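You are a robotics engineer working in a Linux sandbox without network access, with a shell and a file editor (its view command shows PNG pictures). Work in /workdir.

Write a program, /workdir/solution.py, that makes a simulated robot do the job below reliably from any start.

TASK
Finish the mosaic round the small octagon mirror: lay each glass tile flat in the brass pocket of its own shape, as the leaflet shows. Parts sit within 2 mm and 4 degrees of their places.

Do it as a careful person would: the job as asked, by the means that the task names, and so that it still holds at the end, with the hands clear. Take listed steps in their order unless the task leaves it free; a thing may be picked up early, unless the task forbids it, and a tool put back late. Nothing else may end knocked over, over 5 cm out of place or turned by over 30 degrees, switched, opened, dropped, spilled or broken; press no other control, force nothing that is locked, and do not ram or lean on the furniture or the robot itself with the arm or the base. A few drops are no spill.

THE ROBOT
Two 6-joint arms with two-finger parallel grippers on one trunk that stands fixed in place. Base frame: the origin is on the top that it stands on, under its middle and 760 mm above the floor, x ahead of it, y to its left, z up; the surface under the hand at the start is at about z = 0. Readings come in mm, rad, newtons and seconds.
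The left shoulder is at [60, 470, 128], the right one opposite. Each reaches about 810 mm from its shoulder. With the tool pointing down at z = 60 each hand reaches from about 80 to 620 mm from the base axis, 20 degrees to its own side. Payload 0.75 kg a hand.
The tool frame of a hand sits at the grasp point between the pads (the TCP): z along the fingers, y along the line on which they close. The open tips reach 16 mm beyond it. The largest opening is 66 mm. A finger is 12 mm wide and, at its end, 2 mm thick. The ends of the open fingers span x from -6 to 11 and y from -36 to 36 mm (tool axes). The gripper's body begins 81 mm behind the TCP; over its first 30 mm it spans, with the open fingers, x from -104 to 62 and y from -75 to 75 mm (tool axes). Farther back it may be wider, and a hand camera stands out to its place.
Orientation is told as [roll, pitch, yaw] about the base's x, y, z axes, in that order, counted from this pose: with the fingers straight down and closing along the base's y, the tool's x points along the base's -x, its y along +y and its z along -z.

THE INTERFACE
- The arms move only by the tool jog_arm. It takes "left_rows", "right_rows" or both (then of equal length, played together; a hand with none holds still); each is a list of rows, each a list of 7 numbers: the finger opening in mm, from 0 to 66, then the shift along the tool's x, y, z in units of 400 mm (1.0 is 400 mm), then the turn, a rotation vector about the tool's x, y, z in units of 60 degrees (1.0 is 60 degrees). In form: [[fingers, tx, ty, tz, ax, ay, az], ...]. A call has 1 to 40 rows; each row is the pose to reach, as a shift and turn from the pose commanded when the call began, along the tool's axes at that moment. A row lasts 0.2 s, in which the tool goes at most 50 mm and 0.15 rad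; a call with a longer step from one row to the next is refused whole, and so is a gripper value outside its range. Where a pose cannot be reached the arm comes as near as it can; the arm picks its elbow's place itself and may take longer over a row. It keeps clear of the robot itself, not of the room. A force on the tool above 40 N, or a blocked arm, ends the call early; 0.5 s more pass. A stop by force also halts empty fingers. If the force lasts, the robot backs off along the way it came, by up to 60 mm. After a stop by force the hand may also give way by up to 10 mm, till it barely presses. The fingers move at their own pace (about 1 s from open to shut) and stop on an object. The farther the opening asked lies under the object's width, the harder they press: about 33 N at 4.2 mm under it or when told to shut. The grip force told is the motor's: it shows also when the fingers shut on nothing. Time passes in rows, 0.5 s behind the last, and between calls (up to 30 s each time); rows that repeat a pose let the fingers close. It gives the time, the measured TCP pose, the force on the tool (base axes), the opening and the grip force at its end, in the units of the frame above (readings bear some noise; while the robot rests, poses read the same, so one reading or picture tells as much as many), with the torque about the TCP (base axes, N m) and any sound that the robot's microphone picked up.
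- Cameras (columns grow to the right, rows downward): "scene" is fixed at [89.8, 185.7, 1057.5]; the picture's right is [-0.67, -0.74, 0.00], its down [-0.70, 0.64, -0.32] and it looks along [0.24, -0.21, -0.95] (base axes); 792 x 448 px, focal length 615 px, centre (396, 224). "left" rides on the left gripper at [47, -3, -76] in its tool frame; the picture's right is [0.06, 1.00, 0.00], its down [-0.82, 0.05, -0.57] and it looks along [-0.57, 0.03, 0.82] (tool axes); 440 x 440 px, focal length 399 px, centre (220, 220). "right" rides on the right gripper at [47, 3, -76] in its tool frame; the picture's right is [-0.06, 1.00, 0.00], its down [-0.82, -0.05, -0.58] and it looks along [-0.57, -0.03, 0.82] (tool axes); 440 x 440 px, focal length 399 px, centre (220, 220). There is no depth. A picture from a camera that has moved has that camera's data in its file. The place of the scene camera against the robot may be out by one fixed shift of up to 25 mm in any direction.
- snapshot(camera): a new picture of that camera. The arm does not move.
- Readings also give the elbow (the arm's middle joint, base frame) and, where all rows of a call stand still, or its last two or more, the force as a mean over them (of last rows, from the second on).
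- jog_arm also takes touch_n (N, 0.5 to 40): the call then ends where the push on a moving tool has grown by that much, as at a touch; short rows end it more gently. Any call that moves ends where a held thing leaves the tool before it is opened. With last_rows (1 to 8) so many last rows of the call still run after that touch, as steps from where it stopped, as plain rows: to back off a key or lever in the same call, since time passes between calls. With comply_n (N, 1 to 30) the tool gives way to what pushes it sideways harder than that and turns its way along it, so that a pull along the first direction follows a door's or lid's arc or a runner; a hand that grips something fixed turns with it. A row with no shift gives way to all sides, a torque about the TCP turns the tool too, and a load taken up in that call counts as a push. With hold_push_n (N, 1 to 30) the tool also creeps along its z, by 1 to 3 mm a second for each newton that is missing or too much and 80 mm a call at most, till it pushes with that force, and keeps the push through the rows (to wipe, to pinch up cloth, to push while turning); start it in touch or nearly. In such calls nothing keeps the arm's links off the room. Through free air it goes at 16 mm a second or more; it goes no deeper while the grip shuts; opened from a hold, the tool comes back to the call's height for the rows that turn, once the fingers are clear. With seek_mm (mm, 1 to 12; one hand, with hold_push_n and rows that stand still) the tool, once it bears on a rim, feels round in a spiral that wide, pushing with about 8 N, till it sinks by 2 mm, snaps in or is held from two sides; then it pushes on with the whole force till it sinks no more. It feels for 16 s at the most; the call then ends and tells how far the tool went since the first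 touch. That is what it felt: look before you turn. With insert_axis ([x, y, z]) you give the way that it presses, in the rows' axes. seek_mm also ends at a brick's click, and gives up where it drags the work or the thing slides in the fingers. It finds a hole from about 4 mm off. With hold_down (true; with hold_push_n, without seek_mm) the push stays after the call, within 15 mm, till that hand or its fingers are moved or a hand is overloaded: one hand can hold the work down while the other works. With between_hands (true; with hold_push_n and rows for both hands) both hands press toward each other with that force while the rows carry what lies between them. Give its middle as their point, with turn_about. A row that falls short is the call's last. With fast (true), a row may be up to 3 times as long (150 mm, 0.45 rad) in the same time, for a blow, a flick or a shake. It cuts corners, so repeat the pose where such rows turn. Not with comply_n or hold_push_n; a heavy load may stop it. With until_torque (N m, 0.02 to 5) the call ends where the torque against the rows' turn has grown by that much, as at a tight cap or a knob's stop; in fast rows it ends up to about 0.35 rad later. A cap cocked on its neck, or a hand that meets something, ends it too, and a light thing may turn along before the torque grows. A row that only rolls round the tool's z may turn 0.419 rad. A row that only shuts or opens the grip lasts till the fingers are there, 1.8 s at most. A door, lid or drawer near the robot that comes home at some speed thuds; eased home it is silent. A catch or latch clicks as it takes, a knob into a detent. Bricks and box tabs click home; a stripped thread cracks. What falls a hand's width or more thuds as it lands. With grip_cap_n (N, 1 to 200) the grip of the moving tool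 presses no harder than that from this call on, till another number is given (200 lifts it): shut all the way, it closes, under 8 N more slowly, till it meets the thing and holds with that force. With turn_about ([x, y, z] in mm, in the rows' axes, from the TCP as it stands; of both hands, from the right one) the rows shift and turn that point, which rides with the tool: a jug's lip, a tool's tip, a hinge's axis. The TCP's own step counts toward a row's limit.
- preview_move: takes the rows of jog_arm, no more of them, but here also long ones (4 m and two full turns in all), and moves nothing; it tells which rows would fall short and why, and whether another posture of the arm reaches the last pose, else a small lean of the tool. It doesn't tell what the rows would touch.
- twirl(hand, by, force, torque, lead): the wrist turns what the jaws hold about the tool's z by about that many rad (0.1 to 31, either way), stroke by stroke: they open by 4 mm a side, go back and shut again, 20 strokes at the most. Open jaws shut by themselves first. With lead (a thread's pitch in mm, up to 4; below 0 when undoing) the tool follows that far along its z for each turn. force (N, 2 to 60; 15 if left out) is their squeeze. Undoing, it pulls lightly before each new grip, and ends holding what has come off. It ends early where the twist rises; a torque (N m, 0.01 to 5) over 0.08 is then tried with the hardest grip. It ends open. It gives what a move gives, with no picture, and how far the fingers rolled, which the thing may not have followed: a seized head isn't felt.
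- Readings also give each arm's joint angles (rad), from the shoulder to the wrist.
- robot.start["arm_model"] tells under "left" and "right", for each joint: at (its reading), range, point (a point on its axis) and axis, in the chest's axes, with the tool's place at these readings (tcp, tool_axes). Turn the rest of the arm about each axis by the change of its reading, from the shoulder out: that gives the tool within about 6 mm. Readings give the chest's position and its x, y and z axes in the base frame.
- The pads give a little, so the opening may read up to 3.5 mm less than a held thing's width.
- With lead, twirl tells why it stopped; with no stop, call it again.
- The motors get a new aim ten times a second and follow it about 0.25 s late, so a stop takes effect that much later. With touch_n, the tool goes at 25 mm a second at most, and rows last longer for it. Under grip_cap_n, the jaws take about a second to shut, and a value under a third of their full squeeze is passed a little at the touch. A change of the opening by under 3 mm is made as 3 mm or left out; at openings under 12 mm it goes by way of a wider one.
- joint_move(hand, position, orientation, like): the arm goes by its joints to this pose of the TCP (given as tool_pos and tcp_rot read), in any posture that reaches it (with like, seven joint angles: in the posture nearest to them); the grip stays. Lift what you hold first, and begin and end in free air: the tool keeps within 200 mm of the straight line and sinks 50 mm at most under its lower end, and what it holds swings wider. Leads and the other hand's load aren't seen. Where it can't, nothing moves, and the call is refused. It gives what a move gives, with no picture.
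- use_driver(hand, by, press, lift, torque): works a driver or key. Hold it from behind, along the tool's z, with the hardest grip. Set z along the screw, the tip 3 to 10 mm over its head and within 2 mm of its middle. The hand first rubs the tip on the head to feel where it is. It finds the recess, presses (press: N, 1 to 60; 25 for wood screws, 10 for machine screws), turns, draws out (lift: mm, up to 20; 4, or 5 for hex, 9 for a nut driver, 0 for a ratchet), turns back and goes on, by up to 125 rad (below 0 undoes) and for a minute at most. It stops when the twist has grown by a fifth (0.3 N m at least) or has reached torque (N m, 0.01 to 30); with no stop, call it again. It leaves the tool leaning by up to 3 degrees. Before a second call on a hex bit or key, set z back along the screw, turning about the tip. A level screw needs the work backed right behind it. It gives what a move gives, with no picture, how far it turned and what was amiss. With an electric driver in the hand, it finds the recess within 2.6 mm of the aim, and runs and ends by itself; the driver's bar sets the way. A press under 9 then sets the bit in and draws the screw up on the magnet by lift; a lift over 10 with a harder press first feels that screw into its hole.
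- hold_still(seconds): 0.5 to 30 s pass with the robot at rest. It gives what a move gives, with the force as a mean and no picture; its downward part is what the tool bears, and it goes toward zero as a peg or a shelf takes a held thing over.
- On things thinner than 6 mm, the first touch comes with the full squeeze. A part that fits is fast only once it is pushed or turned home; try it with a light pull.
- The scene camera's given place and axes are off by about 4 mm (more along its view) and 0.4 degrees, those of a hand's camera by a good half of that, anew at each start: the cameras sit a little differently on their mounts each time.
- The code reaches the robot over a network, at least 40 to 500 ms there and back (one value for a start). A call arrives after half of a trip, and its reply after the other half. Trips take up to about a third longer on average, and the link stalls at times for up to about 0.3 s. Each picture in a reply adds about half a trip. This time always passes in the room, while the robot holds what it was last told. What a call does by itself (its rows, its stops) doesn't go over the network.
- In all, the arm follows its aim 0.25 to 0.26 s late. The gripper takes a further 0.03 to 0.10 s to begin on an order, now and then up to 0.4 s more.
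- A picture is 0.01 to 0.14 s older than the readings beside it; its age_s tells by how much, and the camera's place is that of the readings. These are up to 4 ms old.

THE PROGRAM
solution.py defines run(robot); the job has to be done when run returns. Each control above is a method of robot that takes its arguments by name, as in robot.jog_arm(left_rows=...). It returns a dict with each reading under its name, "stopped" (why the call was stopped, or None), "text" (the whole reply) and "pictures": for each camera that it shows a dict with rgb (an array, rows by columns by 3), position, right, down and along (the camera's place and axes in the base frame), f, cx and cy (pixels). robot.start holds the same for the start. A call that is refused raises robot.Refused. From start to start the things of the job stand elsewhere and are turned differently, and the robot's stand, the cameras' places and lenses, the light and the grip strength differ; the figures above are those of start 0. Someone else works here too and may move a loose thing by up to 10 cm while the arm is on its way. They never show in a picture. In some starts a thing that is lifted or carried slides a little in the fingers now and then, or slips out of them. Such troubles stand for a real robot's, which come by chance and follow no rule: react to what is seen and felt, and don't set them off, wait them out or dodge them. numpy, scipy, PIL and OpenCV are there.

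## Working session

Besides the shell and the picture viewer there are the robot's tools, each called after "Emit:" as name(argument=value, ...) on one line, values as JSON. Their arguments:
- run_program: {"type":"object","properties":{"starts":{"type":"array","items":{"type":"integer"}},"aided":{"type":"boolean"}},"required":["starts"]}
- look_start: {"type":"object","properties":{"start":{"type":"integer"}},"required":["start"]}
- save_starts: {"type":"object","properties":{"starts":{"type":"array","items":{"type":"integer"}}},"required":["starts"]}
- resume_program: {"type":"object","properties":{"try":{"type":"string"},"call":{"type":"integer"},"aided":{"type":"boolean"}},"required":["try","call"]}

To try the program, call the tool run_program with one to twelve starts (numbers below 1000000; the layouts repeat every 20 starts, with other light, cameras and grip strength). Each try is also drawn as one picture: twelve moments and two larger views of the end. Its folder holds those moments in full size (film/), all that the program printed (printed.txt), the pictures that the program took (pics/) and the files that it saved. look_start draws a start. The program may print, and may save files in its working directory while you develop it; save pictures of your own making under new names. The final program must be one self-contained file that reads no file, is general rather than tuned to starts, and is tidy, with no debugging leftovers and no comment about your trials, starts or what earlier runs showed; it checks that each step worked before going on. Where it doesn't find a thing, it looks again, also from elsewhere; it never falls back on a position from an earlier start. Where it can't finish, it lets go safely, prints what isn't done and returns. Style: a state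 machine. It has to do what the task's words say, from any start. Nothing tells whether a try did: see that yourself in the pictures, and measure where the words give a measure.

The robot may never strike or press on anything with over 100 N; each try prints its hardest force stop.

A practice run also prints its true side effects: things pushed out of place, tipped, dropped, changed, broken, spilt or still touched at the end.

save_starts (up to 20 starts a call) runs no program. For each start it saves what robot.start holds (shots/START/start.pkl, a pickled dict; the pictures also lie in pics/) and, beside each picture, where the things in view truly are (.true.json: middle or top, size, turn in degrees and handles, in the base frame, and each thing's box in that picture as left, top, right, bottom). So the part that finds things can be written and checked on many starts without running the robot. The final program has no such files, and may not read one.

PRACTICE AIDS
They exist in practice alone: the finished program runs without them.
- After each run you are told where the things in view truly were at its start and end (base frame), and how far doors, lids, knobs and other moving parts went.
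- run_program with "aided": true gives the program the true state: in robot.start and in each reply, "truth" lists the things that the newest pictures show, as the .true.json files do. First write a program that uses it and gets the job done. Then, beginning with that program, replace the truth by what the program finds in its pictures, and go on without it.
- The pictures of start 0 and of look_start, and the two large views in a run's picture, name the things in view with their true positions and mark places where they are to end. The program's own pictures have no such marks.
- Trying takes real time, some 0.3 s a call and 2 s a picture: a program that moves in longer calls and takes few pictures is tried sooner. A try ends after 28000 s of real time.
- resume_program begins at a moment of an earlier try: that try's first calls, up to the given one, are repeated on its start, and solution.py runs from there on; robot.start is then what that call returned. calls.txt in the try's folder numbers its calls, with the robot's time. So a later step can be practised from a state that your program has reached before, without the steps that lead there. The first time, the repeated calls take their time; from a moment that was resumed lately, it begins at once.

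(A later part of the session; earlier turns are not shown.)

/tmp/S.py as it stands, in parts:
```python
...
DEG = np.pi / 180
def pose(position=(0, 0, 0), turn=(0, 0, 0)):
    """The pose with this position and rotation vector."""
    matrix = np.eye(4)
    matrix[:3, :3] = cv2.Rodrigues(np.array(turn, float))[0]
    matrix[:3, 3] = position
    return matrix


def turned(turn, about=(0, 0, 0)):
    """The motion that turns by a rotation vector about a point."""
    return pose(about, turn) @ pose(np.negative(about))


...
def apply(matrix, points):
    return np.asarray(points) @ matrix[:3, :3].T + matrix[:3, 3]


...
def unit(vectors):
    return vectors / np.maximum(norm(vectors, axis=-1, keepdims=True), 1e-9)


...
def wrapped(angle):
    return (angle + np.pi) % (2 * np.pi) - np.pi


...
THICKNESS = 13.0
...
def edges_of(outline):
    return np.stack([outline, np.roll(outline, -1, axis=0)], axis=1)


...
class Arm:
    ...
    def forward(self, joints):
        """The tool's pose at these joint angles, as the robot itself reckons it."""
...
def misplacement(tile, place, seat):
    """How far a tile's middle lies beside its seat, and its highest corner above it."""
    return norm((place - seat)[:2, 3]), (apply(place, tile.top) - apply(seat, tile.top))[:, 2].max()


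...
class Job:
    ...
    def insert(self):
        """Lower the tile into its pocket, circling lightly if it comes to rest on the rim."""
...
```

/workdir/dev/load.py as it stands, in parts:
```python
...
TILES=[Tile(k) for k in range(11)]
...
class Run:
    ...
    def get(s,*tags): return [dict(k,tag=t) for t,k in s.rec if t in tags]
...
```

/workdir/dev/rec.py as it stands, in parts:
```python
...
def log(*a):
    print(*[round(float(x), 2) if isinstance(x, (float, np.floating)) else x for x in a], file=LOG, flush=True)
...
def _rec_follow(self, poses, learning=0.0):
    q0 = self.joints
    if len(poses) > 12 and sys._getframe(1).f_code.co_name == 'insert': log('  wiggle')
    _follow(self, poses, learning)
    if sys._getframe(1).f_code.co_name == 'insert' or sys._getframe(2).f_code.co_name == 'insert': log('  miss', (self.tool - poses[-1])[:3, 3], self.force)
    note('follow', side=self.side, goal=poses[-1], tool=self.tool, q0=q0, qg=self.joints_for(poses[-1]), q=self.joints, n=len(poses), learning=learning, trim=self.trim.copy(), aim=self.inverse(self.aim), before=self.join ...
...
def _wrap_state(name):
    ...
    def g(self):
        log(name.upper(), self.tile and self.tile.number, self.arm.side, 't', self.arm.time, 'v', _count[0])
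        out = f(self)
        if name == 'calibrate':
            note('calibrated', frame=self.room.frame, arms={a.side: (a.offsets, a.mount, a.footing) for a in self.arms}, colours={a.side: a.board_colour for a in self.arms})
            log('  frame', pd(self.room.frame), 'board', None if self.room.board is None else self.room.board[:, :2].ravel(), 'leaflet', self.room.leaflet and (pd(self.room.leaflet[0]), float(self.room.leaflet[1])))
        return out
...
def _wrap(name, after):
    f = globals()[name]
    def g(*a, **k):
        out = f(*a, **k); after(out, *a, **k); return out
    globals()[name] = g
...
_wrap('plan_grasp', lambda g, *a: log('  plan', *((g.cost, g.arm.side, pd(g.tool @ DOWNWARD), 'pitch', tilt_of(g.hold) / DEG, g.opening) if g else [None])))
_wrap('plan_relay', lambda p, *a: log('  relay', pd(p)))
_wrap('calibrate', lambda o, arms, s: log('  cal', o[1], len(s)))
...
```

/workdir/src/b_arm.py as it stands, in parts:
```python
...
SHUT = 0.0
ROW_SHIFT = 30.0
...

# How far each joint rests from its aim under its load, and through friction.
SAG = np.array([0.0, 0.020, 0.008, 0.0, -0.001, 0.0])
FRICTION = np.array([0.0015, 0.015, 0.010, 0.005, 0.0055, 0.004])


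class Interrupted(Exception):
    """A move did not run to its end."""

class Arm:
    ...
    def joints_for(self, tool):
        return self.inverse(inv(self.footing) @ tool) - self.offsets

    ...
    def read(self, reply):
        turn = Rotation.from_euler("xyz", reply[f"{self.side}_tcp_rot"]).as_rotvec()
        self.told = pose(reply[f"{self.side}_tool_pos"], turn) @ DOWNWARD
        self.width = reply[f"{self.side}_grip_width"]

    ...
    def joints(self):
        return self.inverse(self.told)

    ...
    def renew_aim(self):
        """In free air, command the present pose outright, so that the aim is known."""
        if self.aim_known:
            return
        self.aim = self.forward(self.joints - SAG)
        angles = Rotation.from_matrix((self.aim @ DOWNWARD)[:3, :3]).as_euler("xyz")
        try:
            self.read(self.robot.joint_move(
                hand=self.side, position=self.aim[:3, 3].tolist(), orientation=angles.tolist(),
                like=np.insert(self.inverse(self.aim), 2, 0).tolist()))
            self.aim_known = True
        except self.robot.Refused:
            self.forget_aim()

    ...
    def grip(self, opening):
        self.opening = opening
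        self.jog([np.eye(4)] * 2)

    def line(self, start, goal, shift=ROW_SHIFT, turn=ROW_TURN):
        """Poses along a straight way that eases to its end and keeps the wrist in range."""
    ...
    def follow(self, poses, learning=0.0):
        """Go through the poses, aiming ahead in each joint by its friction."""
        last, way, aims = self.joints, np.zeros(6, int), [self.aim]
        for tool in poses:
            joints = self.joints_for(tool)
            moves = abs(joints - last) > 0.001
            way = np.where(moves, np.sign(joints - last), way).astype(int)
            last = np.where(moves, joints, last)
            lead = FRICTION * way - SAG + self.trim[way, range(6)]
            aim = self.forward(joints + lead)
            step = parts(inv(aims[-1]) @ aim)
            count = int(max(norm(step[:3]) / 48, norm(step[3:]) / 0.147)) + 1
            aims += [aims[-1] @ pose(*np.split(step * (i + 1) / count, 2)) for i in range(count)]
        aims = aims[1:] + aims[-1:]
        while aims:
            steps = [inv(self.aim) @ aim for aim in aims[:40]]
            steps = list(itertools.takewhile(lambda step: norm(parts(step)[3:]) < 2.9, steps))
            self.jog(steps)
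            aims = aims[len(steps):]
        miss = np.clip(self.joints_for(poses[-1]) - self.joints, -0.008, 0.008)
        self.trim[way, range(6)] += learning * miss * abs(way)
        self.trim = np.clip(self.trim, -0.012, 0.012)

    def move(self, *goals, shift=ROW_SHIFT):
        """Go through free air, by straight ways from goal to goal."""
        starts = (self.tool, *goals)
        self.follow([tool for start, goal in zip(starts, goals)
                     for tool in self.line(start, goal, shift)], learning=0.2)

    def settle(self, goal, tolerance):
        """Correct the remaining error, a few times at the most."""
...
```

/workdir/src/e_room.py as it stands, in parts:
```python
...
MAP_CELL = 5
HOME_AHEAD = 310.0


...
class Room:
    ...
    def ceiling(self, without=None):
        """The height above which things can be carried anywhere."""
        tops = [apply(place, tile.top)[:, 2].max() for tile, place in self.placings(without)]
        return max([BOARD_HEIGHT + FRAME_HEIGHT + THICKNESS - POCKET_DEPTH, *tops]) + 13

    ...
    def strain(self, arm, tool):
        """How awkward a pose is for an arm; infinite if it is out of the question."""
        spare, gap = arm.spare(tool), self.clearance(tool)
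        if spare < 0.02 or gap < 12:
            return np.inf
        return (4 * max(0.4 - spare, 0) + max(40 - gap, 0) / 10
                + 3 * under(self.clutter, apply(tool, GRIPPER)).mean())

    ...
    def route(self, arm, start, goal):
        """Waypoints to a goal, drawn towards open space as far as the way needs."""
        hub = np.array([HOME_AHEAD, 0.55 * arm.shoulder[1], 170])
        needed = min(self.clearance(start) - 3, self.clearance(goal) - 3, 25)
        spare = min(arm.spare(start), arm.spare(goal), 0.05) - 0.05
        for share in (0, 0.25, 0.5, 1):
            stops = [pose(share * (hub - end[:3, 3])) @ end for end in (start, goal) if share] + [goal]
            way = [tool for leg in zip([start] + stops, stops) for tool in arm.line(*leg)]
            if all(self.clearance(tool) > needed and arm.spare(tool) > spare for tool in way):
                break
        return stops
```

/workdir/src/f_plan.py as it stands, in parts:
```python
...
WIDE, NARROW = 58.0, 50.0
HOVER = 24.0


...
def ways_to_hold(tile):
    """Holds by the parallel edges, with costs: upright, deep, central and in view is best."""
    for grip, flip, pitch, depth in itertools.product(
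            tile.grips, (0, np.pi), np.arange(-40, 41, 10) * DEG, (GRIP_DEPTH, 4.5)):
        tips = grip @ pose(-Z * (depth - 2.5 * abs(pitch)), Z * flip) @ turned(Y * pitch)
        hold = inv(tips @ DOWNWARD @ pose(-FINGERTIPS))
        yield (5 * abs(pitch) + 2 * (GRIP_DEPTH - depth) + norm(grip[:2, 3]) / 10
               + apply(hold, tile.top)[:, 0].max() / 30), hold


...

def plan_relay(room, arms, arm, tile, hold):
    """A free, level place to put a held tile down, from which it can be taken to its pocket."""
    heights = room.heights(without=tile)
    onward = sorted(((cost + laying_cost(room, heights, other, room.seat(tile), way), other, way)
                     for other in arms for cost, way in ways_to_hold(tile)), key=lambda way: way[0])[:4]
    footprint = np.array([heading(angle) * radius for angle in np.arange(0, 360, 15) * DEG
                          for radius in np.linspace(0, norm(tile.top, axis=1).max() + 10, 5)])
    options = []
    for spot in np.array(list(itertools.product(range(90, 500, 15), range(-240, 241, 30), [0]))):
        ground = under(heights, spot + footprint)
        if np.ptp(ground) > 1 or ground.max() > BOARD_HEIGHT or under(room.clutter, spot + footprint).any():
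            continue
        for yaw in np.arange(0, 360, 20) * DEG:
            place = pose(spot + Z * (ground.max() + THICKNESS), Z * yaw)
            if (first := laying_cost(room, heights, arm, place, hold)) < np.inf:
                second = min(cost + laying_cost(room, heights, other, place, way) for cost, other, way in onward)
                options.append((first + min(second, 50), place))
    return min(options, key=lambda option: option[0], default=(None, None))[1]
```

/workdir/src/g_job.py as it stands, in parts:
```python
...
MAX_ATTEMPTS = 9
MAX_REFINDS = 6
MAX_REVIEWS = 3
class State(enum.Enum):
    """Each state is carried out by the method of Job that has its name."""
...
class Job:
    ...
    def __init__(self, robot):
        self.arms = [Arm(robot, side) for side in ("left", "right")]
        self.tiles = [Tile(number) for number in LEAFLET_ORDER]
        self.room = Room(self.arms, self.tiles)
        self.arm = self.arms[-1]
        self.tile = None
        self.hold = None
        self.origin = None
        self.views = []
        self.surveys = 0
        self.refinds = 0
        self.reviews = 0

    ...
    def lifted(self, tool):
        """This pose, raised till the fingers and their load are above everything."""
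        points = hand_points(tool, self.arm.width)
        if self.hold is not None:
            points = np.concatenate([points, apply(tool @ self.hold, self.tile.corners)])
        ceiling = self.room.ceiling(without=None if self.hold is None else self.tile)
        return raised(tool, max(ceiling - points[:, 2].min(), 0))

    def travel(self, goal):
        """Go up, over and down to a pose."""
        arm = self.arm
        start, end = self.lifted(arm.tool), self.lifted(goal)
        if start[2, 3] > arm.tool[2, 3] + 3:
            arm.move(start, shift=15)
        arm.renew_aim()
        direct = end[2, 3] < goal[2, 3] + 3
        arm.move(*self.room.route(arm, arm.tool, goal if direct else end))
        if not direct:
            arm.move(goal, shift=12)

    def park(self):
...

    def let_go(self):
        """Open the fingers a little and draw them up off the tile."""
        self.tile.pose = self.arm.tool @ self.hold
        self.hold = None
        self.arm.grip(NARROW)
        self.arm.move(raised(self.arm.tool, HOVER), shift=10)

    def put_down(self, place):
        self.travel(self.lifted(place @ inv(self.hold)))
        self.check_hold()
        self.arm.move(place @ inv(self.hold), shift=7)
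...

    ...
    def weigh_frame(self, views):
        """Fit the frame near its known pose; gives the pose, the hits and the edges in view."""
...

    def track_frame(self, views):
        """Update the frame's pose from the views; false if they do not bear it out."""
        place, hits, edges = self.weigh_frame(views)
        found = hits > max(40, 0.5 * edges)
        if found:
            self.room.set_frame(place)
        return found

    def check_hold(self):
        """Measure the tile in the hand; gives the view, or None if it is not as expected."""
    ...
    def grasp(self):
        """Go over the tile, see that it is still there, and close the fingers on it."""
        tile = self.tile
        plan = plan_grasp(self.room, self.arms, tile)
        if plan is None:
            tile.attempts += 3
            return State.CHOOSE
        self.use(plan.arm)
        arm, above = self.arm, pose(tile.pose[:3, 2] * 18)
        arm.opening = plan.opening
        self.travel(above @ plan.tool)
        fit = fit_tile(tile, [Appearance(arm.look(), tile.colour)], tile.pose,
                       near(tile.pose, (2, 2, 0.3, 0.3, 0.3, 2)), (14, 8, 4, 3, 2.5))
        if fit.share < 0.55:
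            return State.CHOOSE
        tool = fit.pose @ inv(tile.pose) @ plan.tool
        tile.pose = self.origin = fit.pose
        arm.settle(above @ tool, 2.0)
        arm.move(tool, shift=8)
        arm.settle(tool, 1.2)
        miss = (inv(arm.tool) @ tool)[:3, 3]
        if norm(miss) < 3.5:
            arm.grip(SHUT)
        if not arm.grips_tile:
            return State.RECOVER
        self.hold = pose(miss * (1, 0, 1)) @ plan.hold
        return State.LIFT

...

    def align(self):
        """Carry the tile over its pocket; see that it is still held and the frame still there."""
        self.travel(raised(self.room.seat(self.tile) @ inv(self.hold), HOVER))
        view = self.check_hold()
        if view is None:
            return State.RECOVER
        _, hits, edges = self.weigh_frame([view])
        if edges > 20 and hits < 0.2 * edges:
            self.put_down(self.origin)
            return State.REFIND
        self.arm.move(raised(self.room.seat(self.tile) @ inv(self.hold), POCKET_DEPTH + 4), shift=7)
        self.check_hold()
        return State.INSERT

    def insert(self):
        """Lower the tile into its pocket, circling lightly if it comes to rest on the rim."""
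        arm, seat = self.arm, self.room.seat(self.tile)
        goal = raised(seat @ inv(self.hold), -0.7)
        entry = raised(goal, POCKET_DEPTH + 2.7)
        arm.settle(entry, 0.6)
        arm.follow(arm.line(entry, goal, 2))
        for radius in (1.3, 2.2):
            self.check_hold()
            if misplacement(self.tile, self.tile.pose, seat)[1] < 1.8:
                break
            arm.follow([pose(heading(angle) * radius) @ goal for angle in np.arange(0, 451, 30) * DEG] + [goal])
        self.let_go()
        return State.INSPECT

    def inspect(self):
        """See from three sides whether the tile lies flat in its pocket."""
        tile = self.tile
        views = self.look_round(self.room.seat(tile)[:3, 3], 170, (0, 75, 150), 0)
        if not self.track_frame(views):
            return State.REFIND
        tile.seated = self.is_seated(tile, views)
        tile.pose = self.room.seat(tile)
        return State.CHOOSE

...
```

View /workdir/start0/pics/000_scene.png

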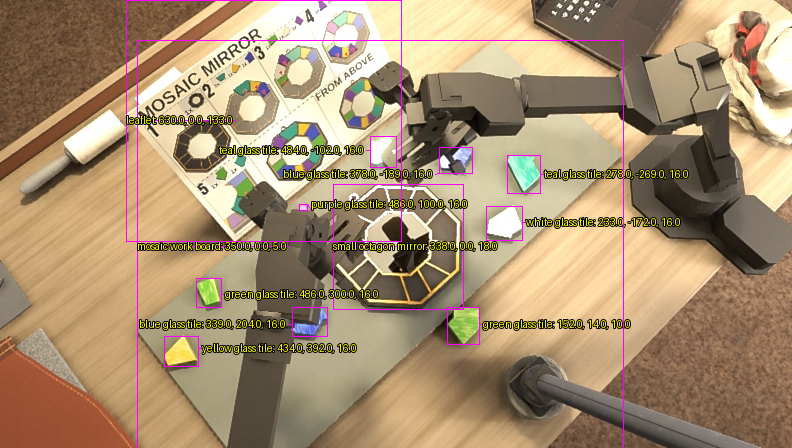

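```bash
cd /workdir && cat > dev/lag.py <<'EOF'
import sys; sys.path.insert(0,'dev')
from load import *
rows=[]
for d in sorted(sum([glob.glob('runs/'+p+'*') for p in sys.argv[1:]],[])):
    r=Run(d.split('/')[1])
    for e in r.get('follow'):
        if e['known'] and e['n']>1 and e['learning']>0: rows.append((d,e))
print(len(rows), r.arms['left'].hand, r.arms['left'].upper, r.arms['left'].fore, r.arms['left'].crook)
q=np.array([e['q'] for _,e in rows]); aim=np.array([e['aim'] for _,e in rows]); step=np.array([e['qg']-e['before'] for _,e in rows])
w=np.sign(step); err=wrapped(q-aim); one=np.ones(len(q))
a=r.arms['left']
def grav(qq,j):
    d=np.zeros(6); d[j]=1e-4
    f=lambda x:apply(a.forward(x),[0,0,-130])[2]
    return -(f(qq+d)-f(qq))/1e-4/100
G=np.array([[grav(x,j) for j in range(6)] for x in q])
for j in range(6):
    ok=abs(step[:,j])>0.004
    for name,F in (('const',[one,-w[:,j]]),('grav',[one,G[:,j],-w[:,j],-w[:,j]*abs(G[:,j])]),('sin',[one,np.sin(q[:,j]+.2*(j==1)),-w[:,j],-w[:,j]*abs(np.sin(q[:,j]+.2*(j==1)))])):
        A=np.array(F).T[ok]; y=err[ok,j]
        c=least_squares(lambda c:(A@c-y)/0.003,np.zeros(A.shape[1]),loss='soft_l1').x
        print(j,name,c*1000,'mad',round(1483*np.median(abs(A@c-y)),2),ok.sum(), 'G range',np.percentile(G[:,j],[2,50,98]) if name=='grav' else '')
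EOF
python dev/lag.py 007
```

```text
1089 199.72566184644376 305.91001945016444 300.0067665903554 0.1957975479611122
0 const [-0.07  2.08] mad 2.55 451 G range 
0 grav [   -0.07 -8111.1      2.08  6526.13] mad 2.55 451 G range [-0.  0.  0.]
0 sin [ 0.27 -0.6   2.57 -0.8 ] mad 2.55 451 G range 
1 const [13.87 10.43] mad 6.75 586 G range 
1 grav [-3.91  4.69 -2.09  3.47] mad 4.1 586 G range [2.16 4.66 5.88]
1 sin [ 8.88 15.98  6.6  12.83] mad 4.32 586 G range 
2 const [8.97 7.96] mad 6.34 701 G range 
2 grav [-2.34  3.91  0.72  2.52] mad 6.36 701 G range [2.41 2.92 3.2 ]
2 sin [12.91 -4.5  11.74 -4.32] mad 6.37 701 G range 
3 const [-0.29  3.58] mad 2.85 220 G range 
3 grav [ 0.34 10.38  2.08  6.06] mad 2.3 220 G range [-0.21  0.    0.2 ]
3 sin [ 0.27 -6.76  2.18  3.14] mad 2.45 220 G range 
4 const [-0.07  3.56] mad 4.54 717 G range 
4 grav [-0.08  0.93  3.37  3.94] mad 4.42 717 G range [-0.15  0.    0.24]
4 sin [-1.42  1.48  2.69  0.98] mad 4.54 717 G range 
5 const [-0.57  3.16] mad 3.81 676 G range 
5 grav [   -0.57 -1060.67     3.16   760.16] mad 3.81 676 G range [-0.  0.  0.]
5 sin [-0.56  0.07  2.54  0.97] mad 3.73 676 G range 
```

```bash
cd /workdir && cp -r src /tmp/src_007 && python - <<'EOF'
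import re
def sub(path, old, new, n=1):
    s=open(path).read(); assert s.count(old)>=1,(path,old); open(path,'w').write(s.replace(old,new))
b='src/b_arm.py'
sub(b,'''
# How far each joint rests from its aim under its load, and through friction.
SAG = np.array([0.0, 0.020, 0.008, 0.0, -0.001, 0.0])
FRICTION = np.array([0.0015, 0.015, 0.010, 0.005, 0.0055, 0.004])


class Interrupted''','''

def sag(joints):
    """How far the arm's weight draws each joint from its aim."""
    return np.array([0, 0.009 + 0.016 * np.sin(joints[1] + 0.2), 0.009, -0.007 * np.sin(joints[3]), 0, 0])


def friction(joints):
    """How far each joint stops short of its aim."""
    return np.array([0.002, 0.007 + 0.012 * np.sin(joints[1] + 0.2), 0.008, 0.004, 0.004, 0.003])


class Interrupted''')
sub(b,'self.forward(self.joints - SAG)','self.forward(self.joints - sag(self.joints))')
sub(b,'lead = FRICTION * way - SAG + self.trim','lead = friction(joints) * way - sag(joints) + self.trim')
sub(b,'''    def move(self, *goals, shift=ROW_SHIFT):
        """Go through free air, by straight ways from goal to goal."""
        starts = (self.tool, *goals)
        self.follow([tool for start, goal in zip(starts, goals)
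                     for tool in self.line(start, goal, shift)], learning=0.2)
''','''    def move(self, goal, shift, learning=0.1):
        """Go straight through free air, so many mm to a row."""
        self.follow(self.line(self.tool, goal, shift), learning)
''')
sub(b,'''        """Go through the poses, aiming ahead in each joint by its friction."""''','''        """Go through the poses, aiming ahead in each joint by its friction.

        The share of the final error that is given by learning goes into later aims.
        """''')
e='src/e_room.py'
sub(e,"*tops]) + 13","*tops]) + HEADROOM")
sub(e,"HOME_AHEAD = 310.0","HOME_AHEAD = 310.0\nHEADROOM = 18.0")
sub(e,'''        return (4 * max(0.4 - spare, 0) + max(40 - gap, 0) / 10
''','''        stretch = max(1.05 - arm.joints_for(tool)[2], 0)
        return (4 * max(0.4 - spare, 0) + 2 * stretch + max(40 - gap, 0) / 10
''')
sub(e,'''        """Waypoints to a goal, drawn towards open space as far as the way needs."""''','''        """Poses along a way to a goal, drawn towards open space as far as is needed."""''')
sub(e,'''                break
        return stops''','''                break
        return way''')
f='src/f_plan.py'
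sub(f,'''HOVER = 24.0
''','''HOVER = 32.0
# Stages of an insertion: lean in degrees, shift towards the leading corner, height of that corner.
OVER_RIM = (11, -2.8, 15.0)
CORNER_IN = (10, -2.8, 0.3)
HOMING = ((8, 2.3, -0.3), (0, 2.3, -0.7), (0, 0.3, -0.7))
''')
sub(f,'''        tips = grip @ pose(-Z * (depth - 2.5 * abs(pitch)), Z * flip) @ turned(Y * pitch)
''','''        sink = depth - 2.5 * abs(pitch)
        tips = grip @ turned(Z * flip) @ pose([-sink / 2 * np.tan(pitch), 0, -sink], Y * pitch)
''')
sub(f,'''def plan_relay(''','''def leaning(tile, way, lean, shift, height):
    """A tile's pose in its seat's axes when it leans on the corner that points this way."""
    corner = tile.top[(tile.top @ way).argmax()] - Z * THICKNESS
    return pose(way * shift + Z * height) @ turned(np.cross(Z, way) * lean * DEG, corner)


def plan_insertion(room, arm, tile, hold, tried):
    """The way, in the seat's axes, of the corner that is best put into the pocket first."""
    seat = room.seat(tile)
    points = tile.pieces[:, 0]
    normals = unit(np.cross(tile.pieces[:, 1] - points, Z))
    neighbours = [unit((other.seat - tile.seat)[:3, 3]) for other in room.tiles
                  if other.seated and (other.number - tile.number + 1) % len(room.tiles) in (0, 2)]

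    def cost(way):
        play = (normals @ way)[points @ way > (points @ way).max() - 22].min()
        tools = [seat @ leaning(tile, way, *stage) @ inv(hold) for stage in (OVER_RIM, CORNER_IN)]
        return (min(max(room.strain(arm, tool) for tool in tools), 50) - 15 * min(play, 0.6)
                + sum(max(-way @ neighbour, 0) for neighbour in neighbours)
                + sum(3 * (way @ other > 0.7) for other in tried))

    return min(map(heading, np.arange(0, 360, 5) * DEG), key=cost)


def plan_relay(''')
g='src/g_job.py'
sub(g,'''        direct = end[2, 3] < goal[2, 3] + 3
        arm.move(*self.room.route(arm, arm.tool, goal if direct else end))
        if not direct:
            arm.move(goal, shift=12)
''','''        arm.follow([self.lifted(tool) for tool in self.room.route(arm, arm.tool, end)], learning=0.1)
        if end[2, 3] > goal[2, 3] + 3:
            arm.move(goal, shift=12)
''')
s=open(g).read()
i,j=s.index('    def align(self):'),s.index('    def inspect(self):')
s=s[:i]+'''    def align(self):
        """Carry the tile over its pocket; see that it is still held and the frame still there."""
        self.ways.append(plan_insertion(self.room, self.arm, self.tile, self.hold, self.ways))
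        self.travel(self.lifted(self.stage(OVER_RIM)))
        view = self.check_hold()
        if view is None:
            return State.RECOVER
        _, hits, edges = self.weigh_frame([view])
        if edges > 20 and hits < 0.2 * edges:
            self.put_down(self.origin)
            return State.REFIND
        self.arm.move(self.stage(OVER_RIM), shift=6, learning=0.3)
        self.check_hold()
        self.arm.settle(self.stage(OVER_RIM), 2.0)
        return State.INSERT

    def insert(self):
        """Dip a corner of the tile into the pocket, slide it home and lay the tile flat."""
        arm = self.arm
        stops = [self.stage(stage) for stage in (OVER_RIM, CORNER_IN, *HOMING)]
        arm.follow(arm.line(*stops[:2], 4))
        arm.follow([tool for leg in zip(stops[1:], stops[2:]) for tool in arm.line(*leg, 1.5, 1.5 * DEG)])
        self.check_hold()
        if misplacement(self.tile, self.tile.pose, self.room.seat(self.tile))[1] > 2.8 and len(self.ways) < MAX_CORNERS:
            return State.ALIGN
        self.let_go()
        return State.INSPECT

'''+s[j:]
open(g,'w').write(s)
sub(g,'''    def let_go(self):''','''    def stage(self, stage):
        """The tool's pose at a stage of the present insertion."""
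        return self.room.seat(self.tile) @ leaning(self.tile, self.ways[-1], *stage) @ inv(self.hold)

    def let_go(self):''')
sub(g,'''        self.origin = None
''','''        self.origin = None
        self.ways = []
''')
sub(g,'MAX_REFINDS = 6','MAX_CORNERS = 3\nMAX_REFINDS = 6')
sub(g,'''        if norm(miss) < 3.5:
            arm.grip(SHUT)''','''        if (abs(miss) < (4, 6, 3.5)).all():
            arm.grip(SHUT)''')
sub(g,'''        self.hold = pose(miss * (1, 0, 1)) @ plan.hold
''','''        self.hold, self.ways = pose(miss * (1, 0, 1)) @ plan.hold, []
''')
sub(g,'found = hits > max(40, 0.5 * edges)','found = hits > max(15, 0.5 * edges)')
r='dev/rec.py'
sub(r,'''    if len(poses) > 12 and sys._getframe(1).f_code.co_name == 'insert': log('  wiggle')
''','')
sub(r,"if sys._getframe(1).f_code.co_name == 'insert' or sys._getframe(2).f_code.co_name == 'insert':","if {sys._getframe(1).f_code.co_name, sys._getframe(2).f_code.co_name} & {'insert', 'align', 'grasp'}:")
sub(r,"_wrap('plan_relay',","_wrap('plan_insertion', lambda w, *a: log('  way', np.arctan2(w[1], w[0]) / DEG))\n_wrap('plan_relay',")
sub(r,"'t', self.arm.time,","'t', self.arm.time, 'w', self.arm.width,")
EOF
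cat > /tmp/t1.py <<'EOF'
import sys; sys.path.insert(0,'dev')
from load import *
for t in TILES:
    points=t.pieces[:,0]; normals=unit(np.cross(t.pieces[:,1]-points,Z))
    pl=np.array([(normals@w)[points@w>(points@w).max()-22].min() for w in map(heading,np.arange(0,360,5)*DEG)])
    print(t.number,[(i*5,round(float(p),2)) for i,p in enumerate(pl) if p>0.1 and p>=pl[i-1] and p>=pl[(i+1)%72]], norm(np.diff(edges_of(t.top),axis=1)[:,0],axis=1).round(0))
EOF
python /tmp/t1.py
```

```text
0 [(60, 0.49), (85, 0.77), (160, 0.42), (245, 0.42), (350, 0.52)] [14. 27. 44. 21. 14. 46.]
1 [(115, 0.34), (135, 0.71), (240, 0.49), (355, 0.58)] [52. 25. 43.  8. 23. 44.]
2 [(45, 0.71), (140, 0.63), (325, 0.57)] [31. 43. 24. 43.]
3 [(75, 0.43), (190, 0.57), (310, 0.43), (335, 0.42)] [18. 63. 45. 29.  9. 43.]
4 [(25, 0.34), (120, 0.5), (195, 0.48)] [16. 22. 44. 15. 14. 45.]
5 [(0, 0.24), (130, 0.59), (235, 0.57)] [40. 45. 15. 44.]
6 [(30, 0.14), (65, 0.42), (165, 0.5), (245, 0.42), (265, 0.73), (355, 0.64)] [13. 42. 43. 29.  9. 45.]
7 [(65, 0.45), (175, 0.64), (200, 0.31), (295, 0.33), (320, 0.64)] [38. 36. 43. 14. 15. 43.]
8 [(65, 0.34), (105, 0.16), (140, 0.64), (230, 0.72), (250, 0.42), (325, 0.5)] [43. 14. 45. 12. 30. 43.]
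9 [(10, 0.57), (135, 0.3), (260, 0.57)] [48. 45. 18. 45.]
10 [(55, 0.55), (175, 0.38), (200, 0.42), (300, 0.5)] [13. 65. 46. 30.  8. 45.]
```

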